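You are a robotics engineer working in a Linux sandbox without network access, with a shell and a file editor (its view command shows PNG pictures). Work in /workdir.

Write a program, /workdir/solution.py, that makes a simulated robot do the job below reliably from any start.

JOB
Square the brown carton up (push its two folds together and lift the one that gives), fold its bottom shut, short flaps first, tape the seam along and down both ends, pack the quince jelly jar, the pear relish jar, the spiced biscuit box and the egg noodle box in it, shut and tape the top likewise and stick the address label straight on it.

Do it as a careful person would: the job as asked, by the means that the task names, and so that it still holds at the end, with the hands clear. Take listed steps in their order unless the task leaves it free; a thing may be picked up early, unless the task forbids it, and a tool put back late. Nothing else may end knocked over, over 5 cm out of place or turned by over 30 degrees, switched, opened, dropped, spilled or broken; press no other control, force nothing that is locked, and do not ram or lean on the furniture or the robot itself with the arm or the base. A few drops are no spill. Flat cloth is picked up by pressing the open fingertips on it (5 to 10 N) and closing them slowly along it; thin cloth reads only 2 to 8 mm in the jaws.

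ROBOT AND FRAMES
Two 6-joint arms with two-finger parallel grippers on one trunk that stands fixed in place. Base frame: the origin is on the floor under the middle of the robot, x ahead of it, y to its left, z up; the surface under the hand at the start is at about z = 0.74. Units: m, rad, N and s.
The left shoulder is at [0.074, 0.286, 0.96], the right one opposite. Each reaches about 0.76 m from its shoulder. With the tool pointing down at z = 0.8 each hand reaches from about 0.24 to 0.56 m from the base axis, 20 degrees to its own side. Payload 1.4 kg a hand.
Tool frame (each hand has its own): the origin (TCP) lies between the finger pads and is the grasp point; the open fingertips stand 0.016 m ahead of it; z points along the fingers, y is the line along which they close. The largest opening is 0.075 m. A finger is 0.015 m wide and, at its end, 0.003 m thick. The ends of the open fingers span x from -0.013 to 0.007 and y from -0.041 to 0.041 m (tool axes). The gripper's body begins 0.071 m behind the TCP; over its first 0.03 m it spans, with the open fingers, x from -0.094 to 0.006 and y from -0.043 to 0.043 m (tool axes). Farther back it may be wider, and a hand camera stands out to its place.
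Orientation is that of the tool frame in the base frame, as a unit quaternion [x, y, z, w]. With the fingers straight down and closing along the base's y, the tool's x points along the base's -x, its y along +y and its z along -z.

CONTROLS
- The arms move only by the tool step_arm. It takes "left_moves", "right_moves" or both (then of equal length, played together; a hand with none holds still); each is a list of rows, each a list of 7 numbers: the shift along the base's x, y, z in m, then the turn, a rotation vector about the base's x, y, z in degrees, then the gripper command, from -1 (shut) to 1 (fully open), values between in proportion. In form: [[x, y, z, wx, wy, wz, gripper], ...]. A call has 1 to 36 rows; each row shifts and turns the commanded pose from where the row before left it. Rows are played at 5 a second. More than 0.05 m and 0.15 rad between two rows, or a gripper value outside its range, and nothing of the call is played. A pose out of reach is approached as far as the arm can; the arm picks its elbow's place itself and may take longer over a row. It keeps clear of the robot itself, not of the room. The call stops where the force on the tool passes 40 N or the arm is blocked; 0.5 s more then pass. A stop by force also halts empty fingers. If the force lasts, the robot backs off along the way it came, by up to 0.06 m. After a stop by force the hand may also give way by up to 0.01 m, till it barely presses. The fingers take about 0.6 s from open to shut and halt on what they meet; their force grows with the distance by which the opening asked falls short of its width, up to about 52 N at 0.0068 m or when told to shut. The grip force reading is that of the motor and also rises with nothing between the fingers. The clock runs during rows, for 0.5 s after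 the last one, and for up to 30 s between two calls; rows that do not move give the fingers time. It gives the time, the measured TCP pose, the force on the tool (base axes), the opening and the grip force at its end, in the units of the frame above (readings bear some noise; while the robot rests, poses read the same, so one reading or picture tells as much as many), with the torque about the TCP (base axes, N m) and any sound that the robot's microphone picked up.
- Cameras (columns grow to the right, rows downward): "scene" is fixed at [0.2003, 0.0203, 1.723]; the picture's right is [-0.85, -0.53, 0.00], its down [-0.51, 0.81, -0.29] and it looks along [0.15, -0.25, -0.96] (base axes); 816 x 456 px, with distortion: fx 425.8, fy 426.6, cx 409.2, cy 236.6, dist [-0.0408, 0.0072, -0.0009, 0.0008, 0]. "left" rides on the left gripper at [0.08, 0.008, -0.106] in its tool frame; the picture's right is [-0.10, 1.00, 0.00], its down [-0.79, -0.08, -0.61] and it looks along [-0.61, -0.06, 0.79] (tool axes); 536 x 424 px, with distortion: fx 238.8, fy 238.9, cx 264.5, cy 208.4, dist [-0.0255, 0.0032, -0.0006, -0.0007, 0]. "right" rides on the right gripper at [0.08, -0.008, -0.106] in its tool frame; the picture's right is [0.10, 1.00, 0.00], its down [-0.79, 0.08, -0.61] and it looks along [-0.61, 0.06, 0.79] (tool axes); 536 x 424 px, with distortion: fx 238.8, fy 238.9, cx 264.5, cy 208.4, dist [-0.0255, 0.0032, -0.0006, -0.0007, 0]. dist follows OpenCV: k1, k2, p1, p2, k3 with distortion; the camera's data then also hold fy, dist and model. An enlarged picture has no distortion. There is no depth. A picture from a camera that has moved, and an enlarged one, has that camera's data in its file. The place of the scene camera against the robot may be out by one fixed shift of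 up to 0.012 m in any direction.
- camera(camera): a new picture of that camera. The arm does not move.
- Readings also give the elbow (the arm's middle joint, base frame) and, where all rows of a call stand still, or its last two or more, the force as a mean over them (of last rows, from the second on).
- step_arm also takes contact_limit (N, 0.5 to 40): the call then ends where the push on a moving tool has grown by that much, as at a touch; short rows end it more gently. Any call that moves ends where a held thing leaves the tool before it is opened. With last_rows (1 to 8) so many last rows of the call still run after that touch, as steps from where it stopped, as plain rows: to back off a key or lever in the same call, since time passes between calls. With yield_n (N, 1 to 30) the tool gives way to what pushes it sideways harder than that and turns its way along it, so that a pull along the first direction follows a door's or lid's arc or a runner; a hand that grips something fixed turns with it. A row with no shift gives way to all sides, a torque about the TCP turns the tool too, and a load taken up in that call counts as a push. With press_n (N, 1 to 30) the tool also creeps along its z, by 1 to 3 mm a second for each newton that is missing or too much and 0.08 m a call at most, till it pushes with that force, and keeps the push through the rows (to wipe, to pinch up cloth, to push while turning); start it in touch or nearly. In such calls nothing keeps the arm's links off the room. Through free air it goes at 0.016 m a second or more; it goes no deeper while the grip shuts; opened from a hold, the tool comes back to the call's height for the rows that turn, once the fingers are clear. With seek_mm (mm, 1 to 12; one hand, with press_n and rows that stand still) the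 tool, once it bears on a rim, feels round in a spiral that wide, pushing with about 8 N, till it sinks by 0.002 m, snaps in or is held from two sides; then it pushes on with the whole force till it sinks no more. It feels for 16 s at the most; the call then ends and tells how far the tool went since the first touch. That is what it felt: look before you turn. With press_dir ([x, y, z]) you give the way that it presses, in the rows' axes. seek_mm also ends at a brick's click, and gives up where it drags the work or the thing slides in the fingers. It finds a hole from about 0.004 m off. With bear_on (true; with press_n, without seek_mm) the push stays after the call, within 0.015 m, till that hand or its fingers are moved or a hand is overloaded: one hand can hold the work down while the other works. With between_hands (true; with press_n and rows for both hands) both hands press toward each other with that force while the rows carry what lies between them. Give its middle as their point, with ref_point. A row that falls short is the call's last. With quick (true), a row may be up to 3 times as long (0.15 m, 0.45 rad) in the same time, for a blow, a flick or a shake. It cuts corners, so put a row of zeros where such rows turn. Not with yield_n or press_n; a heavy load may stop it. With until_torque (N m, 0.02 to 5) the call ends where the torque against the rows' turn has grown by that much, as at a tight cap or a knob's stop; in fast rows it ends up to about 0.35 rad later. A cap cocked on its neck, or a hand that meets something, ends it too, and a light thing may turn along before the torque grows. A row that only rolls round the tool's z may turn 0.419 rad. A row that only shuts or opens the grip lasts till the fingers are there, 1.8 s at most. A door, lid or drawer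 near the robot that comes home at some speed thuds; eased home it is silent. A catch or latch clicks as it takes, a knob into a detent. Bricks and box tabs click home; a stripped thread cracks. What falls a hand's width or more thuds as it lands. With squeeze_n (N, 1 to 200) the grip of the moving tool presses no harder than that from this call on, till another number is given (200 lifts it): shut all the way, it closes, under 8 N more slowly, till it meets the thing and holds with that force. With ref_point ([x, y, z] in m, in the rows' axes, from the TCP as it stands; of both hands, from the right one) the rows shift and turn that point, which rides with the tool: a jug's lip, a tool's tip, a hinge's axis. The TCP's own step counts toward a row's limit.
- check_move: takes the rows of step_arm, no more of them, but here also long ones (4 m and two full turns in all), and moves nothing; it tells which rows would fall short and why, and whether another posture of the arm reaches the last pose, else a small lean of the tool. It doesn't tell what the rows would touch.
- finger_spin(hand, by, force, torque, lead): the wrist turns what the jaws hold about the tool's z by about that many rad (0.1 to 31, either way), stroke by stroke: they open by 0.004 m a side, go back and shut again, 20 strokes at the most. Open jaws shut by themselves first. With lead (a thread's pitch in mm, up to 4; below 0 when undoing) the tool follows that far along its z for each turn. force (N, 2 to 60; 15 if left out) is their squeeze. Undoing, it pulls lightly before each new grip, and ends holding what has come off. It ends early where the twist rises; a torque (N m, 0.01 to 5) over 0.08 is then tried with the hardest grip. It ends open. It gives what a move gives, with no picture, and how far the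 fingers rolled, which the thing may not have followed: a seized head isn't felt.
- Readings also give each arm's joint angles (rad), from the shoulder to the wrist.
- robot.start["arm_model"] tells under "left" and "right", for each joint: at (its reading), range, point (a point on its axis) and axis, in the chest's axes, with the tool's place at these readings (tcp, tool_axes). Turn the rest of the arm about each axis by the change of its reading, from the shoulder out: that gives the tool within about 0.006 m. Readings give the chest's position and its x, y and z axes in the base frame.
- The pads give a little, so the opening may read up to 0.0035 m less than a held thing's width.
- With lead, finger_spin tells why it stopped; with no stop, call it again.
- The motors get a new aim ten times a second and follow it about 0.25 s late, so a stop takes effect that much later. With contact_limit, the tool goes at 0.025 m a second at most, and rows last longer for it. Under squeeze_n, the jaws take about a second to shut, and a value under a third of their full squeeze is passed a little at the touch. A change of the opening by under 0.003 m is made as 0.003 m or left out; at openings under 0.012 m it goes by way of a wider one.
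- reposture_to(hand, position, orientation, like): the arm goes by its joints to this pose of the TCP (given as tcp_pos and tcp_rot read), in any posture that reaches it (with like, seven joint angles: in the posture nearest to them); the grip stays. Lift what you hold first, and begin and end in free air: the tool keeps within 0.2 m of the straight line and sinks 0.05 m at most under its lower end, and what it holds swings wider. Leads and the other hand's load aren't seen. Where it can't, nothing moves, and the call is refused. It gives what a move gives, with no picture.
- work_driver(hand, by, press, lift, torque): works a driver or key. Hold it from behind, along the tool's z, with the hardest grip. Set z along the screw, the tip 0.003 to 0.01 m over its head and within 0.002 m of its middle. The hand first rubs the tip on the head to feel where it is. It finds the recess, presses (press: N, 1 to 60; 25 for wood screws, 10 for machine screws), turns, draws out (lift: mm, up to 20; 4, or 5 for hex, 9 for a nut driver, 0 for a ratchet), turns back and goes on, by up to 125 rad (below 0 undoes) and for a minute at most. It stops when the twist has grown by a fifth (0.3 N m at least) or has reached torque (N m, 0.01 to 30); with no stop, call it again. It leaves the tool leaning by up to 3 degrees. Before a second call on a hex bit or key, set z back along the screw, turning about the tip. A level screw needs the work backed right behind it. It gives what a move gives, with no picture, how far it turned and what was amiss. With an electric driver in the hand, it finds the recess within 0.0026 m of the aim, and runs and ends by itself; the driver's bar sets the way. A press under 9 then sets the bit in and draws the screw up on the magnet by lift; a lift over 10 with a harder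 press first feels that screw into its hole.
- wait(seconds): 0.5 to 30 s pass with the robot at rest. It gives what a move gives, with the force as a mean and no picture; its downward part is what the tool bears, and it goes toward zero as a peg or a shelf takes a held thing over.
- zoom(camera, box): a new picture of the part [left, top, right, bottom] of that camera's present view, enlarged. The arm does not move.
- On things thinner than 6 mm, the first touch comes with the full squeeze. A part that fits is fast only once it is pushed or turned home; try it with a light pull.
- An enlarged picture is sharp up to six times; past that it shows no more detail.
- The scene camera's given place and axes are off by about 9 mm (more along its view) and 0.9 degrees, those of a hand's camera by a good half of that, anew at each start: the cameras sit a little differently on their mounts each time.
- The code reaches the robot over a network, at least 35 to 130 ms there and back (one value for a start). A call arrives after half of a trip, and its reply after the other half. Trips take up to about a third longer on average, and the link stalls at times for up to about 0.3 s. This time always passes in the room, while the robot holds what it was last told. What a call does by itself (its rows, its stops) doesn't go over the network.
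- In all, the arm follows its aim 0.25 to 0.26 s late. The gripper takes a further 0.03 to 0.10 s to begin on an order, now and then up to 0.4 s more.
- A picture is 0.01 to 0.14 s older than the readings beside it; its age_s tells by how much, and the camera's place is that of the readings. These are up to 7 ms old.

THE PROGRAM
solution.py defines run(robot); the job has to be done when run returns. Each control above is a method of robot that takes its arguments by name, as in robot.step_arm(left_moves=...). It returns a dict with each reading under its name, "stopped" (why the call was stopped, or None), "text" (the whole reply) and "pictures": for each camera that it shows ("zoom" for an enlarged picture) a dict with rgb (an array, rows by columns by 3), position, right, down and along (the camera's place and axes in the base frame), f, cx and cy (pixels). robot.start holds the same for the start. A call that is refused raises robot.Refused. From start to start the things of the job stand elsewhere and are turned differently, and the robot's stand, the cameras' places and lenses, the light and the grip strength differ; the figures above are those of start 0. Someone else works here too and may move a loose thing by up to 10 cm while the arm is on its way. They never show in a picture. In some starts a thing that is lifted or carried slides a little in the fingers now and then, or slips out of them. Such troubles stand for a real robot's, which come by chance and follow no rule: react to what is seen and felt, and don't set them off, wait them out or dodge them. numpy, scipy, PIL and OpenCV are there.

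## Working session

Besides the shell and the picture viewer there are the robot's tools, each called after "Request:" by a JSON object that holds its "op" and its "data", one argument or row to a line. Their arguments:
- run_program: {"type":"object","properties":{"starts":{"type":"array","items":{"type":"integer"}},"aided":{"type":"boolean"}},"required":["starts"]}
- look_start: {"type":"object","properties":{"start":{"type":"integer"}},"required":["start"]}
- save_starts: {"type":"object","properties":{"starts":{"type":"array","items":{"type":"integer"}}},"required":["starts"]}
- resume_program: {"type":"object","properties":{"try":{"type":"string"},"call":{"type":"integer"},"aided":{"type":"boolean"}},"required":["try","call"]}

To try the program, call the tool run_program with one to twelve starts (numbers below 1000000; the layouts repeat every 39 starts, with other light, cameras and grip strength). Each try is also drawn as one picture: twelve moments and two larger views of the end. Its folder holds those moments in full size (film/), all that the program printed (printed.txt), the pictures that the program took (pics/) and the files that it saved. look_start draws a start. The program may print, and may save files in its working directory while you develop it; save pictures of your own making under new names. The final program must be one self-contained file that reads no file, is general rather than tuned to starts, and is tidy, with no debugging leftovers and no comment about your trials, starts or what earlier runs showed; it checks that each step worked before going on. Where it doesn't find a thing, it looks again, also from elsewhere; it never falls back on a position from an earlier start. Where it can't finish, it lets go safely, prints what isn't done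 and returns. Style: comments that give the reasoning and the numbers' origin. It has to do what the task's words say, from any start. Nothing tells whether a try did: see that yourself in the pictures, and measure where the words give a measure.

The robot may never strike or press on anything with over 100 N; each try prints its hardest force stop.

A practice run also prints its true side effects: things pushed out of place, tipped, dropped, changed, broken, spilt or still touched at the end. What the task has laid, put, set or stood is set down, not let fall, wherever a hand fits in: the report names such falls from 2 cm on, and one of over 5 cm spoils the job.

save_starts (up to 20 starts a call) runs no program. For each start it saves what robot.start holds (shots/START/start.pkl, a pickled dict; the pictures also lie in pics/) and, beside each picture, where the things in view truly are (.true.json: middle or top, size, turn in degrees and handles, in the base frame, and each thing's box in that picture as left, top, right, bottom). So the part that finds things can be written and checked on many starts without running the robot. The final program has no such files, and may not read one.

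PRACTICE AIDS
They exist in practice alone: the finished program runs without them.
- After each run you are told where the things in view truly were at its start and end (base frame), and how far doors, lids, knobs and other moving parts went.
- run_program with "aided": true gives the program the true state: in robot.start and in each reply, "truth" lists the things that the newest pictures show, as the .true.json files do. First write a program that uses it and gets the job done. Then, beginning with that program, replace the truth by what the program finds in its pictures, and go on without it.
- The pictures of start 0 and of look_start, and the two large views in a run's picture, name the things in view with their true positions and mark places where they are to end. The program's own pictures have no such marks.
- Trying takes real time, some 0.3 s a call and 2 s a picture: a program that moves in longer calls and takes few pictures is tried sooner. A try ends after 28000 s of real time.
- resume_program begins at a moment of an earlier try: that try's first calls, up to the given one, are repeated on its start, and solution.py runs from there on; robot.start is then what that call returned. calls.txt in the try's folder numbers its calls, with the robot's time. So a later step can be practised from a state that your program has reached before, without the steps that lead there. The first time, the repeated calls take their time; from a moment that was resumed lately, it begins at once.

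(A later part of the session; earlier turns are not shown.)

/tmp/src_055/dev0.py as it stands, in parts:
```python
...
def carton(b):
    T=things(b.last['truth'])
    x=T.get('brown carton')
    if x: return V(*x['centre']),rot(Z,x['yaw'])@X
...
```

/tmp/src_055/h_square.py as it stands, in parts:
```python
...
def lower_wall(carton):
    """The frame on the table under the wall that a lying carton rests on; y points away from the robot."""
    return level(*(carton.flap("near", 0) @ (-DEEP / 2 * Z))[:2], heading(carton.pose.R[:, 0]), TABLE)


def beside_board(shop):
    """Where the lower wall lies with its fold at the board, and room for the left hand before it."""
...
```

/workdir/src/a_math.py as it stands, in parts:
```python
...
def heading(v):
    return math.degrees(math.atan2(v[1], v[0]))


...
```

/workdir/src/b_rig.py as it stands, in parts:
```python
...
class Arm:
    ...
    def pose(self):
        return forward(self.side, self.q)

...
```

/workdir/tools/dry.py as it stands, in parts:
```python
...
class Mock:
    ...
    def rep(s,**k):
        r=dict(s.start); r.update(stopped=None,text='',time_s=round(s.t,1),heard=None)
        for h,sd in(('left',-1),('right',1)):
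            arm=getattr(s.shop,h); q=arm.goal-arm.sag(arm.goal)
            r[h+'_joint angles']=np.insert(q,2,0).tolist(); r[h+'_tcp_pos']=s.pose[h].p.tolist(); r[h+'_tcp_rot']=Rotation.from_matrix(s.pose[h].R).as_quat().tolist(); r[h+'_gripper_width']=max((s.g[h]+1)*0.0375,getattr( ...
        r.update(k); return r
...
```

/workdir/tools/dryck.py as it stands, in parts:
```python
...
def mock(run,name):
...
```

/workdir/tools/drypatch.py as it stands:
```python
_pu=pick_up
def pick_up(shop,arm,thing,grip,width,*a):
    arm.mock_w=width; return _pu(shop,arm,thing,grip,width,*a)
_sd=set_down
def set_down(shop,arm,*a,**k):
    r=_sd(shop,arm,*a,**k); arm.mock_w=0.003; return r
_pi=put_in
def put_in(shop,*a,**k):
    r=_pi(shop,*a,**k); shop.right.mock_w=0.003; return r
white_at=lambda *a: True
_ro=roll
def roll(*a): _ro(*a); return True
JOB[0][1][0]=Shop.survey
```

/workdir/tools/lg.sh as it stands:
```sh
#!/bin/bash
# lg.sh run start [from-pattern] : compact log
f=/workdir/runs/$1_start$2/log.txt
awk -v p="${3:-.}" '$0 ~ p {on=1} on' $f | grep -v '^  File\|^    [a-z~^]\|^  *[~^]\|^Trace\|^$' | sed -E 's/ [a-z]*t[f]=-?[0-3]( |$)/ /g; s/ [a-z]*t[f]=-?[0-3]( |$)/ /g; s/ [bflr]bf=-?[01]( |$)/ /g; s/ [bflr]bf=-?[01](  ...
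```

```bash
cd /workdir; cat src/d_space.py src/g_shop.py
```

```text
# ---------------------------------------------------------------- keeping clear
# The arms are covered with balls (rows of x, y, z, radius) and the room with boxes.

class Box:
    """A block, as an obstacle and as a part of what the cameras look for; paint is its colour."""

    def __init__(self, pose, size, paint=None):
        self.pose, self.half, self.paint = pose, np.asarray(size, float) / 2, paint

    def beyond(self, points):
        return np.abs(points) - self.half

    def gaps(self, balls):
        beyond = self.beyond((balls[:, :3] - self.pose.p) @ self.pose.R)
        return np.linalg.norm(np.maximum(beyond, 0), axis=1) + np.minimum(beyond.max(1), 0) - balls[:, 3]

    def corners(self):
        return self.pose @ (self.half * [[x, y, z] for x in (-1, 1) for y in (-1, 1) for z in (-1, 1)])

    def balls(self):
        """Balls that about fill it."""
        radius = max(0.012, self.half.min())
        spans = np.maximum(self.half - radius, 0)
        grid = np.stack(np.meshgrid(*(np.linspace(-s, s, 1 + math.ceil(s / radius) * 2) for s in spans)), -1).reshape(-1, 3)
        grid = grid[self.beyond(grid)[:, 0] < 1e-4 - min(radius, self.half[0])]
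        return np.column_stack([self.pose @ grid, np.full(len(grid), radius)])

    def edges(self, eye, spacing):
        """Points on the edges, as shares of the half sizes, and the edges' directions."""
        points, along = [], []
        for k in range(3):
            count = int(2 * self.half[k] / spacing)
            for a, b in ((1, 1), (1, -1), (-1, 1), (-1, -1)):
                points += [np.roll([(2 * i + 1) / count - 1, a, b], k) for i in range(count)]
                along += [self.pose.R[:, k]] * count
        return np.array(points), np.array(along)

    def spans(self, eye, rays):
        """Where rays enter and leave each pair of faces, and the normals where they enter."""
        sign = np.copysign(1, rays)
        normals = -sign[:, :, None] * np.eye(3)
        return (-sign * self.half - eye) / (rays + 1e-12), (sign * self.half - eye) / (rays + 1e-12), normals

    def cast(self, eye, rays):
        """How far unit rays go till they meet it (9 m if they do not), and its normal there."""
        enter, leave, normals = self.spans(self.pose.inv() @ eye, rays @ self.pose.R)
        depth = enter.max(1)
        return (np.where((depth < leave.min(1)) & (depth > 0), depth, 9),
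                normals[np.arange(len(rays)), enter.argmax(1)] @ self.pose.R.T)


class Can(Box):
    """A cylinder about its z axis."""

    def __init__(self, pose, radius, height, paint=None):
        super().__init__(pose, (2 * radius, 2 * radius, height), paint)

    def beyond(self, points):
        return np.column_stack([np.hypot(points[:, 0], points[:, 1]), np.abs(points[:, 2])]) - self.half[1:]

    def edges(self, eye, spacing):
        eye = self.pose.inv() @ eye
        graze = math.acos(min(1, self.half[0] / math.hypot(eye[0], eye[1])))
        count = int(2 * self.half[2] / spacing)
        rims = [(a, z, 0) for z in (-1, 1) for a in np.arange(0, 2 * math.pi, spacing / self.half[0])]
        sides = [(math.atan2(eye[1], eye[0]) + a, (2 * i + 1) / count - 1, 1)
                 for a in (-graze, graze) for i in range(count)]
        angle, z, upright = np.array(rims + sides).T
        along = np.column_stack([-np.sin(angle) * (1 - upright), np.cos(angle) * (1 - upright), upright])
        return np.column_stack([np.cos(angle), np.sin(angle), z]), along @ self.pose.R.T

    def spans(self, eye, rays):
        enter, leave, normals = super().spans(eye, rays)
        flat = (rays[:, :2] ** 2).sum(1) + 1e-12
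        middle = -rays[:, :2] @ eye[:2] / flat
        square = middle ** 2 - (eye[:2] @ eye[:2] - self.half[0] ** 2) / flat
        half = np.copysign(np.sqrt(np.abs(square)), square)
        enter[:, :2], leave[:, :2] = (middle - half)[:, None], (middle + half)[:, None]
        normals[:, 0] = (eye + enter[:, :1] * rays) * (1, 1, 0) / self.half[0]
        return enter, leave, normals


TABLE_TOP = Box(Pose((0.7, 0, TABLE - 0.05)), (1.05, 3, 0.1))
CHEST = Box(Pose((0, 0, 0.85)), (0.33, 0.8, 0.14))  # with the margin that check_move shows round it


def string_of(start, end, radius, count):
    return np.column_stack([np.linspace(start, end, count), np.full(count, radius)])


def placed(pose, balls):
    return np.column_stack([pose @ balls[:, :3], balls[:, 3]])


# A finger is a flat triangle, straight along x = 0.006: its z, how far it spans toward -x, and
# half its thickness. The inner face is at y = 0.
FINGER = np.vstack([string_of((0.006 - half, half, z), (half - span, half, z), half, 2 + int(span / 0.018))
                    for z, span, half in ((0.0145, 0.008, 0.0015), (0.007, 0.014, 0.002), (0, 0.02, 0.0025),
                                          (-0.01, 0.029, 0.004), (-0.02, 0.038, 0.005), (-0.03, 0.049, 0.007),
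                                          (-0.042, 0.062, 0.009), (-0.063, 0.096, 0.0125))])
PALM = np.vstack([string_of((-0.082, y, -0.085), (-0.008, y, -0.085), 0.016, 5) for y in (-0.03, 0, 0.03)]
                 + [string_of((-0.044, 0, -0.11), (-0.044, 0, -0.14), 0.032, 2), [[-0.083, 0, -0.103, 0.017]],
                    string_of((0, 0, -0.125), (0.06, 0, -0.125), 0.011, 4), [[0.085, 0, -0.12, 0.021]]])


def hand_balls(width):
    finger = FINGER + (0, width / 2, 0, 0)
    return np.vstack([finger, finger * (1, -1, 1, 1), PALM])


def arm_balls(arm, q, width=None):
    """Balls round the hand, what it holds, the wrist and the forearm; and round the upper arm."""
    points, spins, tool = chain(arm.side, q)
    hand = placed(tool, np.vstack([hand_balls(arm.grip if width is None else width), arm.held]))
    wrist = string_of(points[4] - 0.03 * spins[4], points[4] + 0.03 * spins[4], 0.036, 3)
    return (np.vstack([hand, wrist, string_of(points[3], points[2], 0.05, 6)]),
            string_of(points[1], points[2], 0.05, 6))


def ball_gap(these, those):
    return (np.linalg.norm(these[:, None, :3] - those[:, :3], axis=2) - these[:, 3:] - those[:, 3]).min()


def clearance(arm, q, boxes, others=None, width=None, touched=()):
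    """The least gap between the arm and the boxes, the robot's body, its own upper arm and the balls others.

    The fingertips may meet the boxes touched; from there on the gap has to open like a cone."""
    balls, upper = arm_balls(arm, q, width)
    gaps = [box.gaps(balls).min() for box in boxes] + [ball_gap(balls[:-6], upper) + 0.02]
    if CHEST.gaps(balls).min() < 0.05:
        # The robot halts an arm before its body, and goes by the motors' readings in that: it is a hard limit.
        gap = CHEST.gaps(arm_balls(arm, q - arm.offset, width)[0]).min()
        gaps.append(0.012 + min(gap, 5 * gap))
    if others is not None:
        near = others[np.linalg.norm(others[:, :3] - balls[0, :3], axis=1) < 0.6]
        gaps += [ball_gap(balls, near) - 0.01] if len(near) else []
    behind = np.ones(len(balls))
    behind[:2 * len(FINGER)] = np.tile(TIP[2] - FINGER[:, 2], 2)
    gaps += [(box.gaps(balls) * np.maximum(1, 0.07 / behind))[behind > 0.02].min() for box in touched]
    return min(gaps)


def find_way(arm, start, end, boxes, others, margin=0.03):
    """Joint-space corners of a free way from start to end (RRT-Connect, then shortened).

    It keeps the margin off everything, less only as it nears an end that is itself closer."""
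    reach = vec(0.45, 0.4, 0.35, 0.22, 0.18, 0.1 + 0.15 * bool(len(arm.held)))  # m of travel per rad
    ends = [(q, clearance(arm, q, boxes, others) - 0.003) for q in (start, end)]

    def free(q):
        wanted = min([margin] + [gap + 5 * margin * norm((q - at) * reach) for at, gap in ends])
        return clearance(arm, q, boxes, others) >= wanted

    def open_between(a, b):
        count = 1 + int(norm((b - a) * reach) / 0.015)
        return all(free(a + (b - a) * k / count) for k in sorted(range(1, count + 1), key=lambda k: -(k & -k)))

    if open_between(start, end):
        return [start, end]
    chance = np.random.default_rng(int(1e6 * abs(start.sum())))
    trees = [[[start]], [[end]]]
    for attempt in range(500):
        mine, theirs = trees[attempt % 2], trees[1 - attempt % 2]
        aim = start + (end - start) * chance.random() + chance.normal(size=6) * chance.uniform(0.03, 0.2) / reach
        aim = np.clip(aim, RANGE[:, 0] + arm.offset, RANGE[:, 1] + arm.offset)
        branch = min(mine, key=lambda b: norm((b[-1] - aim) * reach))
        new = branch[-1] + (aim - branch[-1]) * min(1, 0.12 / norm((aim - branch[-1]) * reach))
        if not open_between(branch[-1], new):
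            continue
        mine.append(branch + [new])
        meeting = min(theirs, key=lambda b: norm((b[-1] - new) * reach))
        if open_between(new, meeting[-1]):
            way = (mine[-1] + meeting[::-1])[::-1 if attempt % 2 else 1]
            short = [0]
            while short[-1] < len(way) - 1:
                short.append(next((k for k in range(len(way) - 1, short[-1] + 1, -1)
                                   if open_between(way[short[-1]], way[k])), short[-1] + 1))
            return [way[k] for k in short]
    if margin > 0.005:
        return find_way(arm, start, end, boxes, others, margin / 2.5)
    raise Trouble(f"the {arm.name} arm finds no free way")


# ---------------------------------------------------------------- the robot at its table

def lean(azimuth, tilt, roll=0):
    """Tool axes that point tilt degrees off straight down toward an azimuth; unrolled, the camera is behind."""
    ahead = rot(Z, azimuth) @ X
    return axes(ahead * sin(tilt) - Z * cos(tilt), x=-ahead * cos(tilt) - Z * sin(tilt)) @ rot(Z, -roll)


def at_point(point, R, at):
    """The pose with axes R that brings its point at to a point of the room."""
    return Pose(point - R @ at, R)


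def foremost(R, direction, width=0.0):
    """The point of the fingers' ends (tool axes) that leads when they go in a direction."""
    corners = np.array([[x, y * (width / 2 + 0.003), TIP[2]] for x in (-0.008, 0.006) for y in (1, -1)])
    ahead = corners @ R.T @ direction
    return corners[ahead > ahead.max() - 0.0005].mean(0)


def bearing(arm, point):
    return heading(point - vec(0.06, -0.3 * arm.side, 0))


def steps(start, end, step):
    """Values after start up to end, at most step apart."""
    return np.linspace(start, end, 2 + int(abs(end - start) / step))[1:]


SEEN = 0.3  # share of its edges from which a thing counts as found; chance fits stay below it


class Shop:
    """The robot and what it knows of the things before it."""

    def __init__(self, robot):
        self.rig = Rig(robot)
        self.left, self.right = self.rig.arms
        self.goods = [packet("the biscuit box", (0.075, 0.048, 0.056), "teal"),
                      packet("the noodle box", (0.06, 0.044, 0.066), "purple"), jar(), jar()]
        self.feeder = Thing("the label feeder", FEEDER, (("white",), 0.075, LABEL[:2]), period=360)
        self.gun = Thing("the tape gun", GUN, (("blue",), 0.045, (0.12, 0.035), -0.094, -0.0175), period=360,
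                         weight=5.4, middle=(0.005, 0, 0.029))
        self.card = Thing("the card", CARD, None)
        self.board = slab("the parts board", (0.21, 0.33, 0.008))
        self.gun_board = slab("the tape gun's board", (0.15, 0.33, 0.008))
        self.things = [*self.goods, self.feeder, self.gun, self.card, self.board, self.gun_board]
        self.carton = self.edge = self.gun_home = self.label_plan = None
        self.maybe = []  # the states that the carton may be left in, should the present step break off
        self.shunned = []  # the arms and postures in which the robot has stopped during that step

    def room(self, *without):
        """The shapes of all things but the carton and those named."""
        return [shape for thing in self.things if thing not in without for shape in thing.shapes]

    def all(self, *without):
        return self.room(*without) + (self.carton.shapes if self.carton else [])

    def other(self, arm):
        return self.left if arm is self.right else self.right

    def mate(self, arm, pose=None, width=None):
        """Balls round the other arm, as it stands or with its hand in a pose."""
        other = self.other(arm)
        balls = np.vstack(arm_balls(other, other.goal if pose is None else other.solve(pose), width))
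        balls[-15:, 3] += 0.018  # the robot keeps the arms farther off each other's wrists and links
        return balls

    def floor_under(self, place):
        spot = vec(*place[:2], TABLE + 0.004, 0)[None]
        return BOARD if min(board.shapes[0].gaps(spot) for board in (self.board, self.gun_board)) < 0 else TABLE

    # ---- moving

    def rank(self, arm, options, boxes=None, mate=True):
        """The score and key of the option (key, stations) that leaves the joints and the hand the most room.

        A station is a pose, the jaws' opening, and the boxes that the fingertips may touch in it.
        mate says if the other arm stays as it stands, or lists its balls station by station.
        The score is 1 or more where there is room enough, and below 0 where the hand would brush something."""
        boxes = self.room() if boxes is None else boxes
        mates = mate if isinstance(mate, list) else [self.mate(arm) if mate else None]
        reached = []
        for key, stations in options:
            postures = [inverse(arm.side, pose) for pose, *_ in stations]
            reached.append((min(map(arm.room, postures)), key, stations, postures))
        best = -0.6, None
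        for room, key, stations, postures in sorted(reached, key=lambda r: -r[0]):
            score = 1.0 + min(room, 0.4) if room > 0.15 else 1.15 * room / 0.15
            for q, (_, width, *touched), others in zip(postures, stations, itertools.cycle(mates)):
                if room < 0 or score <= best[0]:
                    break
                gap = clearance(arm, q, boxes, others, width, [TABLE_TOP, *touched])
                score = min(score, 1.0 + 10 * (gap - 0.012) if gap > 0.012 else gap / 0.012)
            else:
                score -= 0.15 * sum(which is arm and np.abs(postures - q).max(1).min() < 0.15 for which, q in self.shunned)
                best = max(best, (score, key), key=lambda b: b[0])
        return best

    def choose(self, arm, options, boxes=None, mate=True):
        self.score, key = self.rank(arm, options, boxes, mate)
        if key is None:
            raise Trouble(f"the {arm.name} hand has no room to work")
        return key

    def go(self, arm, goal, grip=None):
        """Take a hand through free air to a pose or to joint angles; grip is set on the way."""
        end = arm.solve(goal) if isinstance(goal, Pose) else goal
        if arm.adrift:
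            self.rig.take_aim(arm)
        grip0, arm.grip = arm.grip, max(arm.grip, grip or 0)
        try:
            way = find_way(arm, arm.goal, end, [TABLE_TOP, *self.all()], self.mate(arm))
        finally:
            arm.grip = grip0
        path = [q for a, b in zip(way, way[1:]) for q in joint_line(arm.side, a, b) + [b]]
        self.rig.play({arm: path}, grips=None if grip is None else {arm: grip})

    def go_both(self, goal, grip):
        """Take each hand to its goal(arm); the left makes way first if it is where the right has to go."""
        if ball_gap(self.mate(self.left, goal(self.right), grip), self.mate(self.right)) < 0.03:
            self.park(self.left)
        for arm in (self.right, self.left):
            self.go(arm, goal(arm), grip)

    def back_off(self, arm):
        """Draw a hand away from what it may touch: up, back or between, whichever is the clearest."""
        boxes, others = [TABLE_TOP, *self.all()], self.mate(arm)
        back, out = -arm.target.R[:, 2], rot(Z, bearing(arm, arm.target.p)) @ X
        ways = [0.04 * unit(way) for way in (Z, back, Z + 0.9 * back, Z - out, Z + 0.6 * X, Z - arm.side * Y)]

        def ease(way):
            postures = [inverse(arm.side, arm.target + way * share) for share in (0.3, 0.6, 1)]
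            if min(map(arm.room, postures)) < 0:
                return -9
            return sum(min(0.03, clearance(arm, q, boxes, others)) for q in postures)

        for wanted in (0.04, 0.015, 0.015, 0.015):
            best = int(np.argmax([ease(way) for way in ways]))
            if ease(ways[best]) == -9 or clearance(arm, arm.goal, boxes, others) > wanted:
                return
            try:
                self.rig.move(arm, arm.target + ways[best], step=0.01)
            except Stopped:
                del ways[best]

    def park(self, arm):
        self.go(arm, PARKED + arm.offset)

    def face(self, arm, point, distance=0.2, turned=0):
        """Point a free hand at a place, which its camera then sees above the fingers."""
        options = []
        for azimuth in range(-40, 41, 20):
            for tilt in (15, 30, 45, 60):
                R = lean(bearing(arm, point) + turned + azimuth, tilt)
                options += [(pose, [(pose, arm.grip)]) for pose in (at_point(point, R @ rot(Z, a), distance * Z) for a in (-90, 0, 90))]
        self.go(arm, self.choose(arm, options, self.all()))

    # ---- looking

    def glance(self, point, radius):
        """Pictures of a place by each camera that has it in view; the scene's is enlarged."""
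        views = []
        for arm in (None, *self.rig.arms):
            lens = self.rig.preview(arm)
            middle, depth = lens.project(point), (point - lens.pose.p) @ lens.pose.R[:, 2]
            half = radius * lens.f / max(depth, 0.05)
            if depth > 0.03 and (np.abs(middle - np.divide(lens.size, 2)) < np.divide(lens.size, 2) + half / 2).all():
                box = np.r_[np.maximum(middle - half, 0), np.minimum(middle + half, lens.size)]
                if arm is None or depth < 0.6:
                    views.append(self.rig.look(arm, None if arm else box))
        return views

    def viewpoints(self, point, arms):
        """Pictures of a place as the cameras stand, and then more and more by the free arms."""
        views = self.glance(point, 0.2)
        yield views
        for turned in (0, -45, 45):
            for arm in arms:
                try:
                    self.face(arm, point, 0.24, turned)
                except Trouble:
                    continue
                views = views + self.glance(point, 0.2)
                yield views

    def survey(self):
        """Calibrate, and find the table's front edge and all that stands on it."""
        views = calibrate(self.rig)
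        table = colour_map(views, ("table",), TABLE)
        self.edge = level(*border(table, 1.2, 0.1, 0.5)[0], TABLE)
        # The card stands beyond the boards, which are 0.33 m deep.
        line, rise = border(colour_map(views, ("card",), TABLE) - table, 0.42, self.front(0) + 0.3, self.front(0) + 0.6)
        self.card.pose = level(*line, TABLE) if rise > 0.25 else None
        flat = Thing("the carton", [block((0.325, 0.238, 0.009), "tan")], (("tan",), 0.009, (0.325, 0.238)), TABLE)
        # Where a thing is not found in the pictures so far, the hands look over the table part by part.
        places = [(arm, vec(x, y, TABLE)) for x in (0.42, 0.6)
                  for arm, y in ((self.right, -0.55), (self.left, 0.1), (self.right, -0.2))]
        for thing in (self.feeder, self.gun, *self.goods, self.board, self.gun_board, flat):
            on_it = {self.board: [self.feeder, *self.goods], self.gun_board: [self.gun]}.get(thing)
            near = (np.mean([each.pose.p for each in on_it], 0), 0.08) if on_it else ()
            near = (self.feeder.pose.p, 0.33) if thing in self.goods else near
            while not (fit := thing.seek(views, self.room(), *near)) or fit.quality < SEEN:
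                if not places:
                    raise Trouble(f"{thing.name} is not to be seen")
                arm, place = places.pop(0)
                self.face(arm, place, 0.3)
                views += self.glance(place, 0.25)
            thing.put(fit)
        # Flat, the carton lies on a long wall to the left and a short one to the right, 2 degrees from shut.
        x, y, yaw = flat.place
        pose = level(x, y, wrap(yaw + 90, 180) - 90) @ Pose(-DEEP / 2 * Y, rot(X, 90))
        self.carton = Carton(pose, 88).resting()

    def front(self, y):
        """The x of the table's front edge."""
        return (self.edge.p @ self.edge.R[:, 0] - y * self.edge.R[1, 0]) / self.edge.R[0, 0]

    def find(self, thing, *arms):
        """Look where a thing is now, with the free arms if need be; True if it is where it was."""
        before, others = thing.place, self.all(thing)
        for views in self.viewpoints(thing.pose.p, arms):
            fit = thing.fit(views, before, others)
            if fit.quality < 1.5 * SEEN:
                sought = thing.seek(views, others, before, 0.3)
                fit = sought if sought and sought.evidence > 1.2 * fit.evidence else fit
            if thing.weight and thing.floor != self.floor_under(fit.values):
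                thing.floor = self.floor_under(fit.values)
                fit = thing.fit(views, fit.values, others)
            self.fit = fit
            if fit.quality > SEEN and fit.doubt[:2].max() < 0.002:
                thing.put(fit)
                return norm(fit.values[:2] - before[:2]) < 0.015
        raise Trouble(f"{thing.name} is not to be seen")

    def see_held(self, arm):
        """Look how a thing lies in the jaws, in whose plane it may have slid; False if it is not there."""
        thing, hold = arm.load, arm.hold

        def slid(values):
            return Pose((values[0], 0, values[1]), rot(Y, values[2])) @ hold

        views, arm.held = self.glance(arm.pose @ hold @ thing.middle, 0.2), arm.held[:0]
        for spread in (vec(0.003, 0.003, 3), vec(0.012, 0.01, 12)):
            fit = self.fit = Fit(lambda values: moved(arm.pose @ slid(values), thing.parts), np.zeros(3), spread, views, self.all(), 0.005)
            if fit.quality > 1.3 * SEEN:
                break
        arm.carry(thing, slid(fit.values) if fit.quality > SEEN else hold)
        return fit.quality > SEEN

    def fit_carton(self, guess, views, shift, skew, folds):
        """Fit a carton's place (within about shift), its skew and its flaps (within so many degrees)."""
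        spread = [shift, shift, 400 * shift, skew] + [folds.get(side, 0.01) for side in SIDES]
        fit = Fit(lambda values: guess.varied(*values).shapes, np.zeros(8), spread, views, self.room(), 0.01)
        fit.carton = guess.varied(*fit.values)
        return fit

    def seek_carton(self, guesses, views, shift, skew, folds):
        """The fit of the first guess, unless another is clearly better. While all are poor, it looks ever farther off."""
        ring = [0.075 * vec(cos(angle), sin(angle), 0) for angle in range(0, 360, 45)]
        best = None
        for spread, shifts, enough in ((shift, [0], 1.6), (0.02, [0], 1.5), (0.04, [0], 1.3), (0.025, ring, 0)):
            for guess, by in itertools.product(guesses, shifts):
                fit = self.fit_carton(guess.but(pose=guess.pose + by), views, spread, skew, folds)
                fit.merit = fit.quality - 0.04 * (guess is not guesses[0]) - 0.04 * (spread != shift)
                best = fit if best is None or fit.merit > best.merit else best
            if best.quality > enough * SEEN:
                break
        return best

    def see_carton(self, *arms, guesses=(), shift=0.008, skew=0.01, **folds):
        """Look how the carton is now, with the free arms if need be; it is like one of the guesses, or as it was."""
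        guesses = guesses or [self.carton]
        for views in self.viewpoints(np.mean([guess.pose @ (-0.3 * DEEP * Z) for guess in guesses], 0), arms):
            fit = self.seek_carton(guesses, views, shift, skew, folds)
            if fit.quality > 1.3 * SEEN and fit.doubt[:2].max() < 0.002 and fit.doubt[2:4].max() < 1.5:
                break
        self.fit = fit
        if fit.quality < SEEN:
            raise Trouble("the carton is not to be seen")
        self.carton = fit.carton
        return self.carton

    def carton_moved(self, *arms, **folds):
        """A last look before the carton is touched."""
        before = self.carton.pose
        return norm(self.see_carton(*arms, **folds).pose.p - before.p) > 0.008
```

```bash
cd /workdir; cat src/h_square.py src/m_job.py; cat tools/dryck.py; cat /tmp/dry_all.txt
```

```text
# ---------------------------------------------------------------- squaring the carton up
# Flat, the creases hold against more than a hand can push. So the left fold is backed by the
# parts board, the left hand pins the lower layer down, and the right one pushes and lifts.

def lower_wall(carton):
    """The frame on the table under the wall that a lying carton rests on; y points away from the robot."""
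    return level(*(carton.flap("near", 0) @ (-DEEP / 2 * Z))[:2], heading(carton.pose.R[:, 0]), TABLE)


def beside_board(shop):
    """Where the lower wall lies with its fold at the board, and room for the left hand before it."""
    edge = shop.board.pose.R[:, 0] * -np.sign(shop.board.pose.R[1, 0])
    wall = level(*(shop.board.pose.p + (0.105 + LONG) * edge)[:2], heading(edge), TABLE)
    wall = wall + wall.R[:, 1] * (max(0.465, shop.front(wall.p[1]) + 0.15) - wall.p[0]) / wall.R[0, 1]
    if shop.card.pose:
        corners = shop.card.pose.inv() @ (wall @ [(x, DEEP / 2 + FLAP, 0) for x in (-LONG, LONG + 2 * WIDE)])
        wall = wall - wall.R[:, 1] * np.clip(corners[:, 0].max() + 0.012, 0, 0.026)
    return wall


def slide_to_board(shop):
    """Drag the flat carton under a fingertip till its left fold lies along the board."""
    rig, right = shop.rig, shop.right
    for _ in range(7):
        wall, aim = lower_wall(shop.carton), beside_board(shop)
        off = aim.inv() @ wall
        askew = heading(off.R[:, 0])
        if abs(askew) < 6 and off.p[0] < 0.014 and abs(off.p[1]) < 0.015:
            return
        # Held toward the corner that trails, it swings round when the other meets the board.
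        spot = vec(-0.03, -0.035 * np.sign(askew), 0.011)
        start, end = wall @ spot, aim @ (spot - 0.012 * X)
        options = []
        for R in (lean(bearing(right, start), tilt, roll) for tilt in (5, 15, 25, 35) for roll in range(-90, 91, 45)):
            options.append((R, [(at_point(point, R, foremost(R, -Z)), 0) for point in (start, end, end + 0.1 * Z)]))
        R = shop.choose(right, options)
        low = foremost(R, -Z)
        shop.go(right, at_point(start + 0.04 * Z, R, low), grip=0)
        if shop.carton_moved(right):
            continue
        rig.move(right, at_point(start, R, low), step=0.012)
        rig.move(right, right.target, force=-7 * Z, rows=2)
        rig.move(right, at_point(end, R, low), force=-7 * Z + 1.5 * unit(end - start), step=0.008)
        rig.move(right, at_point(aim @ spot, R, low), rows=3)
        rig.move(right, right.target + 0.1 * Z)
        shop.carton = shop.carton.but(pose=aim @ wall.inv() @ shop.carton.pose)
        shop.see_carton(right, shift=0.015)
    raise Trouble("the flat carton does not slide to the board")


def overlap(R, ahead):
    """How far closed fingertips that slide on the table reach over the edge of a sheet when they meet it."""
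    face = np.array([[x, y, TIP[2]] for x in np.linspace(-0.008, 0.006, 29) for y in np.linspace(-0.003, 0.003, 13)]) @ R.T
    return (face @ ahead).max() - (face @ ahead)[face[:, 2] < face[:, 2].min() + SHEET].max()


def pin_lower_flap(shop):
    """Press the left fingertips on the lower long flap. While the carton is flat, only the 4 mm
    are free by which it juts out under the short flap, and the fingertips are wedged onto these."""
    rig, left, carton = shop.rig, shop.left, shop.carton
    wall = lower_wall(carton)
    flat, ahead = carton.skew > 70, wall.R[:, 1]
    edge = wall @ (vec(0.02, -DEEP / 2 - FLAP, 0) if flat else vec(0.035, 0.012 - DEEP / 2 - FLAP, SHEET))
    swept = [shape for skew in (70, 45, 20, 0) for shape in (carton.resting(skew).leaf(side) for side in ("left", "far"))]
    options = []
    for azimuth in range(-60, 11, 10):
        for R in (lean(heading(ahead) + azimuth, tilt, roll) for tilt in range(25, 61, 5) for roll in range(-180, 180, 5 if flat else 30)):
            if 0.002 < overlap(R, ahead) < 0.0036 or not flat:
                low = foremost(R, -Z)
                contact = edge - ahead * ((R @ (foremost(R, ahead) - low)) @ ahead - overlap(R, ahead))
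                pose = at_point(contact, R, low)
                options.append(((pose, low), [(pose, 0, *swept), (pose - 0.014 * ahead, 0)]))
    pose, low = shop.choose(left, options)
    shop.go(left, pose - 0.012 * ahead + 0.025 * Z, grip=0)
    if flat:
        rig.move(left, pose - 0.01 * ahead, step=0.008)
        rig.settle(left)
        rig.play({left: left.line(pose + 0.004 * ahead, rows=5)}, {left: [(low, 1.5 * ahead - 1.5 * Z)]})
    else:
        rig.move(left, pose + 0.006 * Z, pose, step=0.008)
    rig.play({left: [left.goal] * 3}, {left: (low, 3 * ahead - 5 * Z if flat else -8 * Z)})
    return ahead


def push_folds(shop):
    """Push the right fold toward the left one and up, with the pad of a leaning finger."""
    rig, left, right = shop.rig, shop.left, shop.right
    wall, opened = lower_wall(shop.carton), 90 - shop.carton.skew
    along, ahead = wall.R[:, 0], wall.R[:, 1]

    def fold(angle):
        return wall @ vec(LONG + 2 * WIDE * cos(angle) + SHEET * sin(angle), -0.015,
                          SHEET + 2 * WIDE * sin(angle) - SHEET * cos(angle))

    seat = min(0.016, fold(opened)[2] - TABLE - 0.002)  # the pad reaches so far past the fold
    options = []
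    for forward_tilt in (0, 10, 20, 30):
        for side_tilt in (20, 28):
            R = rot(along, forward_tilt) @ axes(-Z * cos(side_tilt) - along * sin(side_tilt), x=-ahead)
            pad = vec(0.006 if forward_tilt else 0, np.sign(R[:, 1] @ along) * WIDEST / 2, TIP[2] - seat)
            options.append(((R, pad), [(at_point(fold(angle) + gap * along, R, pad), WIDEST)
                                       for angle, gap in ((opened, 0.012), (45, 0), (96, 0))]))
    R, pad = shop.choose(right, options, shop.room(shop.gun_board), mate=False)
    shop.go(right, at_point(fold(opened) + 0.012 * along + 0.03 * Z, R, pad), grip=WIDEST)
    rig.move(right, at_point(fold(opened) + 0.012 * along, R, pad), step=0.01)
    rig.settle(right)
    first = 4 if opened < 8 else 1
    rig.play({right: right.line(at_point(fold(opened) - 0.003 * along, R, pad), rows=6)},
             {right: (pad, -first * along - 1.5 * (opened < 8) * Z)})
    shop.see_carton(left, skew=2)
    shop.maybe = [shop.carton.resting(skew) for skew in (40, 25, 55, 70, 85)]
    pin_lower_flap(shop)
    start = right.pose @ pad - fold(opened)
    # The creases yield at about 0.4 N m in all; the board slides at 7.5 N.
    angles = np.r_[opened, opened, opened, steps(opened, 40, 3), steps(max(opened, 40), 96, 5)]
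    forces = [(pad, -np.interp(angle, (25, 45, 65, 92), (7, 4.8, 3, 1.8)) * along) for angle in angles]
    rig.play({right: [right.solve(at_point(start + fold(angle), R, pad)) for angle in angles]}, {right: forces})
    rig.robot.wait(seconds=6)  # a crease takes a set only by and by
    shop.note("pushed")
    rig.move(right, *(at_point(start + fold(angle) + gap * along, R, pad) for angle, gap in ((75, 0.01), (60, 0.025), (55, 0.05))),
             step=0.012)
    rig.play({left: left.line(left.pose - 0.014 * ahead + 0.01 * Z, left.pose - 0.014 * ahead + 0.04 * Z, step=0.012),
              right: right.line(right.target + 0.08 * Z + 0.03 * along)})


def open_carton(shop):
    """Open the flat carton so far that it can stand; it springs back by some 40 degrees."""
    for _ in range(4):
        if shop.carton.skew < 48:
            break
        if shop.carton.skew > 75:
            slide_to_board(shop)
        push_folds(shop)
        shop.see_carton(guesses=shop.maybe, skew=6)
        shop.see_carton(shop.right, skew=3)
    if shop.carton.skew > 56:
        raise Trouble("the flat carton does not open")
    shop.park(shop.left)


# ---------------------------------------------------------------- the job
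# Every step starts from the state that it finds, so one that breaks off is simply begun again
# once the hands are clear and the things have been looked at.

def stand_to_fold(shop):
    stand_up(shop, work_place(shop))


def stand_to_pack(shop):
    stand_up(shop, pack_place(shop))


def park_both(shop):
    for arm in shop.rig.arms:
        shop.park(arm)


FOLDING = [start_folds, fold_shut]
TAPING = [tape_seam, tape_end, change_ends, tape_end, lay_gun_down]
JOB = [("find the things", [Shop.survey]),
       ("square the carton up", [open_carton, stand_to_fold, square_up]),
       ("fold its bottom shut", FOLDING),
       ("tape its bottom", TAPING),
       ("turn it over", [lay_over, stand_to_pack]),
       ("pack the goods", [find_goods] + [pack_next] * len(SLOTS)),
       ("fold its top shut", FOLDING),
       ("tape its top", TAPING),
       ("put the tape gun back", [return_gun]),
       ("stick the label on", [take_label, lay_label, press_label]),
       ("take the hands away", [park_both])]
ATTEMPTS = 6


def clear_hands(shop):
    """Stop pressing, let go of flaps, draw both hands back, and put down what they carry."""
    rig = shop.rig
    # The jaws get a second to show if they still hold their load.
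    with contextlib.suppress(Stopped):
        rig.play({arm: [arm.q] * 5 for arm in rig.arms},
                 grips={arm: min(WIDEST, arm.width + 0.014) for arm in rig.arms if not arm.load})
    for arm in rig.arms:
        arm.pinch = None
        if lost_load(arm):
            thing, fell = arm.load, arm.pose @ arm.hold
            thing.pose = level(*fell.p[:2], heading(fell.R[:, 0]), thing.floor)
            arm.carry(None)
            if thing in shop.goods and (np.abs(shop.carton.pose.inv() @ fell.p) < (LONG, WIDE, 9)).all():
                print(f"{thing.name} has fallen into the carton")
                thing.pose = None
    for arm in sorted(rig.arms, key=lambda arm: -arm.pose.p[2]):
        shop.back_off(arm)
    for arm in sorted(rig.arms, key=lambda arm: bool(arm.load)):
        if arm.load and arm.source:
            set_down(shop, arm, arm.source)
        shop.park(arm)


def take_stock(shop):
    """Look at all that a trouble may have changed."""
    if shop.carton:
        free = [arm for arm in shop.rig.arms if not arm.load]
        skew = 0.01 if shop.carton.floored else 5
        shop.see_carton(guesses=shop.maybe, shift=0.015, skew=skew, **dict.fromkeys(SIDES, 6))
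        if free:
            shop.face(free[0], shop.carton.pose.p, 0.2)
        shop.see_carton(*free, guesses=[shop.carton, *(guess.but(pose=shop.carton.pose) for guess in shop.maybe
                                                       if guess.lying == shop.carton.lying)], skew=skew, **dict.fromkeys(SIDES, 6))
        find_goods(shop)
        park_both(shop)


def carry_out(shop, step):
    """Do a step, again if need be; True if it has worked."""
    shop.maybe, shop.shunned = [], []
    for attempt in range(ATTEMPTS):
        try:
            if attempt:
                clear_hands(shop)
                take_stock(shop)
            step(shop)
            return True
        except (Trouble, shop.rig.robot.Refused) as trouble:
            print(f"{step.__name__}: {trouble}")
            shop.shunned += [(arm, arm.q) for arm in shop.rig.arms if isinstance(trouble, Stopped)]
            troubled(shop)
    return False


def run(robot):
    shop = Shop(robot)
    for number, (_, job_steps) in enumerate(JOB):
        if not all(carry_out(shop, step) for step in job_steps):
            print("Not done:", "; ".join(name for name, _ in JOB[number:]))
            carry_out(shop, clear_hands)
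            return
    print("The job is done.")
"""exec me; s=mock(run,ck) gives a shop on the kinematic mock at a checkpoint"""
exec(open('/workdir/tools/dry.py').read().split("\nif __name__")[0])
G=runpy.run_path('/workdir/solution.py')['run'].__globals__; G['_register'](); G['DRY']=True; globals().update({k:v for k,v in G.items() if not k.startswith('__')})
G['Arm'].strain=lambda s: np.zeros(6); G['Shop'].tell_apart=lambda s,*a,**k: 0; exec(open('/workdir/tools/drypatch.py').read(),G)
def mock(run,name):
    import glob
    s=pickle.load(open(sorted(glob.glob(f"/workdir/runs/{run}/ck_*_{name}.pkl"))[-1],"rb"))[0]; s.shunned=[]; mk=Mock(0); mk.shop=s; s.rig.robot=G['PX']=G['Proxy'](mk)
    rep=mk.rep
    def r2(**k):
        r=rep(**k)
        for a in s.rig.arms: r[a.name+'_joint angles']=(np.array(r[a.name+'_joint angles'])-np.insert(a.offset,2,0)).tolist()
        return r
    mk.rep=r2; return s
```

```bash
cd /workdir; export OMP_NUM_THREADS=1; cat > /tmp/t3.py <<'EOF'
exec(open('/workdir/tools/dryck.py').read())
Mock.reposture_to=lambda s,**k: s.rep()
s=mock('055_start50','clear_hands'); print(s.carton.skew, s.carton.pose.p, lower_wall(s.carton).p, heading(lower_wall(s.carton).R[:,0]), beside_board(s).p, s.board.pose.p, heading(s.board.pose.R[:,0]))
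EOF
python3 /tmp/t3.py; ls runs/055_start50/ck*; W=170 tools/lg.sh 055 50 | head -60; cat /tmp/dry_all.txt
```

```text
87.95654181801301 [ 0.3945 -0.263   0.7459] [ 0.428  -0.1857  0.74  ] -76.56566066093629 [ 0.4397 -0.1861  0.74  ] [0.378  0.0048 0.74  ] 103.53316678251048
runs/055_start50/ck_0036_64.3_survey.pkl
runs/055_start50/ck_0078_139.2_open_carton.pkl
runs/055_start50/ck_0096_154.6_clear_hands.pkl
[36 64s] == ck survey
[36 64s] choose r 1.37 #1/20 az=6 tilt=5 x=[-0.8 0.6 -0.1] 0.1s <slide_to_board:1535>
[39 89s] SEE q=0.62 n=2 0s d=[-2. 1.] p=[0.347 -0.364 0.746] yaw=-64.3 skew=88.0 | C=[0.353, -0.291, 0.742] yaw=-66 tilt=0 lw=2 <carton_moved:1497>
[46 99s] SEE q=0.66 n=2 0s d=[-22. -6.] p=[0.383 -0.269 0.746] yaw=-80.0 skew=88.0 | C=[0.416, -0.209, 0.742] yaw=-82 tilt=0 lw=2 <slide_to_board:1546>
[46 99s] choose r 1.39 #1/20 az=20 tilt=5 x=[-0.9 0.4 -0.1] 0.0s <slide_to_board:1535>
[49 101s] SEE q=0.67 n=2 0s d=[0. 0.] p=[0.383 -0.269 0.746] yaw=-80.0 skew=88.0 | C=[0.416, -0.209, 0.742] yaw=-82 tilt=0 lw=2 <carton_moved:1497>
[56 108s] SEE q=0.72 n=2 0s d=[-15. -1.] p=[0.392 -0.264 0.746] yaw=-77.5 skew=88.0 | C=[0.422, -0.204, 0.742] yaw=-80 tilt=0 lw=2 <slide_to_board:1546>
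[56 108s] choose r 1.40 #4/8 az=59 tilt=28 x=[-0.9 -0.2 -0.3] 0.0s <push_folds:1602>
[61 116s] SEE q=0.67 n=2 0s d=[3. 1.] p=[0.395 -0.263 0.746] yaw=-76.6 skew=88.0 | C=[0.423, -0.202, 0.742] yaw=-79 tilt=0 lw=2 <push_folds:1609>
[61 116s] choose l -0.11 #235/602 az=-17 tilt=40 x=[-0.4 0.8 -0.5] 0.2s s1:chest -0.001, s0:touch5 0.002, s0:touch7 0.003 <pin_lower_flap:1572>
[62 126s] SHORT ] left hand out of reach, approached as far as the arm can: row 33 (row 33: the arm would meet the robot's body; short by 0.017 m and 0.017 rad) right_tcp
[62 126s] TROUBLE ile "solution.py", line 1331, in go | self.rig.play({arm: path}, grips=None if grip is None else {arm: grip}) | ~~~~~~~~~~~~~^^^^^^^^^^^^^^^^^^^^^^^^^^^
[63 126s] NOTE trouble l: F=[0. -0. -0.] err=[0. 0. 0.] w=0.0020 r: F=[-1.9 4.6 0.6] err=[5. -4. -2.] w=0.0749 C=[0.423, -0.202, 0.742] yaw=-79 tilt=0 lw=2
[65 129s] SHORT ] left hand out of reach, approached as far as the arm can: row 1 (row 1: the arm would meet the robot's body; short by 0.012 m and 0.017 rad) right_tcp_p
[65 129s] TROUBLE ^^^^^^^^^^^^^^^^^^^^^^^^^^^^^^^^^^^^^^^^^^^^^^^^^^^^^^^^^^^ | None if grip is None else {arm: grip}, **options) | ^^^^^^^^^^^^^^^^^^^^^^^^^^^^^^^^^^^^^^
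[66 129s] NOTE trouble l: F=[-0. 0. 0.] err=[0. 0. 0.] w=0.0162 r: F=[-0.4 0. 1. ] err=[-1. -1. -2.] w=0.0746 C=[0.423, -0.202, 0.742] yaw=-79 tilt=0 lw=2
[68 132s] SHORT ] left hand out of reach, approached as far as the arm can: row 1 (row 1: the arm would meet the robot's body; short by 0.01 m and 0.017 rad) right_tcp_po
[68 132s] TROUBLE ^^^^^^^^^^^^^^^^^^^^^^^^^^^^^^^^^^^^^^^^^^^^^^^^^^^^^^^^^^^ | None if grip is None else {arm: grip}, **options) | ^^^^^^^^^^^^^^^^^^^^^^^^^^^^^^^^^^^^^^
[69 132s] NOTE trouble l: F=[0. -0. -0.] err=[0. 0. 0.] w=0.0304 r: F=[-0.3 -0.1 0.6] err=[1. 0. -1.] w=0.0746 C=[0.423, -0.202, 0.742] yaw=-79 tilt=0 lw=2
[71 134s] SHORT ] left hand out of reach, approached as far as the arm can: row 1 (row 1: the arm would meet the robot's body; short by 0.01 m and 0.017 rad) right_tcp_po
[71 134s] TROUBLE ^^^^^^^^^^^^^^^^^^^^^^^^^^^^^^^^^^^^^^^^^^^^^^^^^^^^^^^^^^^ | None if grip is None else {arm: grip}, **options) | ^^^^^^^^^^^^^^^^^^^^^^^^^^^^^^^^^^^^^^
[72 134s] NOTE trouble l: F=[-0. 0. 0.] err=[0. 0. 0.] w=0.0442 r: F=[-0.1 -0.2 0.3] err=[1. 1. 0.] w=0.0746 C=[0.423, -0.202, 0.742] yaw=-79 tilt=0 lw=2
[74 137s] SHORT ] left hand out of reach, approached as far as the arm can: row 1 (row 1: the arm would meet the robot's body; short by 0.01 m and 0.017 rad) right_tcp_po
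[74 137s] TROUBLE ^^^^^^^^^^^^^^^^^^^^^^^^^^^^^^^^^^^^^^^^^^^^^^^^^^^^^^^^^^^ | None if grip is None else {arm: grip}, **options) | ^^^^^^^^^^^^^^^^^^^^^^^^^^^^^^^^^^^^^^
[75 137s] NOTE trouble l: F=[0. -0. -0.] err=[0. 0. 0.] w=0.0587 r: F=[0.1 0.1 -0.2] err=[-0. -0. -0.] w=0.0746 C=[0.423, -0.202, 0.742] yaw=-79 tilt=0 lw=2
[77 139s] SHORT ] left hand out of reach, approached as far as the arm can: row 1 (row 1: the arm would meet the robot's body; short by 0.011 m and 0.017 rad) right_tcp_p
[77 139s] TROUBLE ^^^^^^^^^^^^^^^^^^^^^^^^^^^^^^^^^^^^^^^^^^^^^^^^^^^^^^^^^^^ | None if grip is None else {arm: grip}, **options) | ^^^^^^^^^^^^^^^^^^^^^^^^^^^^^^^^^^^^^^
[78 139s] NOTE trouble l: F=[0. -0. -0.] err=[0. 0. 0.] w=0.0729 r: F=[0.1 0.1 -0.2] err=[-0. -0. 0.] w=0.0746 C=[0.423, -0.202, 0.742] yaw=-79 tilt=0 lw=2
[78 139s] == ck open_carton
[80 142s] SHORT ] left hand out of reach, approached as far as the arm can: row 1 (row 1: the arm would meet the robot's body; short by 0.013 m and 0.017 rad) right_tcp_p
[80 142s] TROUBLE ^^^^^^^^^^^^^^^^^^^^^^^^^^^^^^^^^^^^^^^^^^^^^^^^^^^^^^^^^^^ | None if grip is None else {arm: grip}, **options) | ^^^^^^^^^^^^^^^^^^^^^^^^^^^^^^^^^^^^^^
[81 142s] NOTE trouble l: F=[0. -0. -0.] err=[0. 0. 0.] w=0.0729 r: F=[0. 0.1 -0.3] err=[0. -1. -0.] w=0.0746 C=[0.423, -0.202, 0.742] yaw=-79 tilt=0 lw=2
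[83 144s] SHORT ] left hand out of reach, approached as far as the arm can: row 1 (row 1: the arm would meet the robot's body; short by 0.013 m and 0.017 rad) right_tcp_p
[83 144s] TROUBLE ^^^^^^^^^^^^^^^^^^^^^^^^^^^^^^^^^^^^^^^^^^^^^^^^^^^^^^^^^^^ | None if grip is None else {arm: grip}, **options) | ^^^^^^^^^^^^^^^^^^^^^^^^^^^^^^^^^^^^^^
[84 144s] NOTE trouble l: F=[0. -0. -0.] err=[0. 0. 0.] w=0.0729 r: F=[-0. -0.1 0.3] err=[0. 1. 0.] w=0.0746 C=[0.423, -0.202, 0.742] yaw=-79 tilt=0 lw=2
[86 147s] SHORT ] left hand out of reach, approached as far as the arm can: row 1 (row 1: the arm would meet the robot's body; short by 0.012 m and 0.017 rad) right_tcp_p
[86 147s] TROUBLE ^^^^^^^^^^^^^^^^^^^^^^^^^^^^^^^^^^^^^^^^^^^^^^^^^^^^^^^^^^^ | None if grip is None else {arm: grip}, **options) | ^^^^^^^^^^^^^^^^^^^^^^^^^^^^^^^^^^^^^^
[87 147s] NOTE trouble l: F=[0. -0. -0.] err=[0. 0. 0.] w=0.0729 r: F=[-0. -0.2 0.4] err=[0. 1. 0.] w=0.0746 C=[0.423, -0.202, 0.742] yaw=-79 tilt=0 lw=2
[89 150s] SHORT ] left hand out of reach, approached as far as the arm can: row 1 (row 1: the arm would meet the robot's body; short by 0.011 m and 0.017 rad) right_tcp_p
[89 150s] TROUBLE ^^^^^^^^^^^^^^^^^^^^^^^^^^^^^^^^^^^^^^^^^^^^^^^^^^^^^^^^^^^ | None if grip is None else {arm: grip}, **options) | ^^^^^^^^^^^^^^^^^^^^^^^^^^^^^^^^^^^^^^
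[90 150s] NOTE trouble l: F=[0. -0. -0.] err=[0. 0. 0.] w=0.0729 r: F=[0. 0.1 0. ] err=[0. -1. -0.] w=0.0746 C=[0.423, -0.202, 0.742] yaw=-79 tilt=0 lw=2
[92 152s] SHORT ] left hand out of reach, approached as far as the arm can: row 1 (row 1: the arm would meet the robot's body; short by 0.011 m and 0.017 rad) right_tcp_p
[92 152s] TROUBLE ^^^^^^^^^^^^^^^^^^^^^^^^^^^^^^^^^^^^^^^^^^^^^^^^^^^^^^^^^^^ | None if grip is None else {arm: grip}, **options) | ^^^^^^^^^^^^^^^^^^^^^^^^^^^^^^^^^^^^^^
[93 152s] NOTE trouble l: F=[-0. 0. -0.] err=[0. 0. 0.] w=0.0729 r: F=[0.1 0.1 -0.3] err=[-1. -0. 0.] w=0.0746 C=[0.423, -0.202, 0.742] yaw=-79 tilt=0 lw=2
[95 155s] SHORT ] left hand out of reach, approached as far as the arm can: row 1 (row 1: the arm would meet the robot's body; short by 0.01 m and 0.017 rad) right_tcp_po
[95 155s] TROUBLE ^^^^^^^^^^^^^^^^^^^^^^^^^^^^^^^^^^^^^^^^^^^^^^^^^^^^^^^^^^^ | None if grip is None else {arm: grip}, **options) | ^^^^^^^^^^^^^^^^^^^^^^^^^^^^^^^^^^^^^^
[96 155s] NOTE trouble l: F=[-0. 0. 0.] err=[0. 0. 0.] w=0.0729 r: F=[0. 0. -0.1] err=[-0. -0. 0.] w=0.0746 C=[0.423, -0.202, 0.742] yaw=-79 tilt=0 lw=2
[96 155s] == ck clear_hands
```

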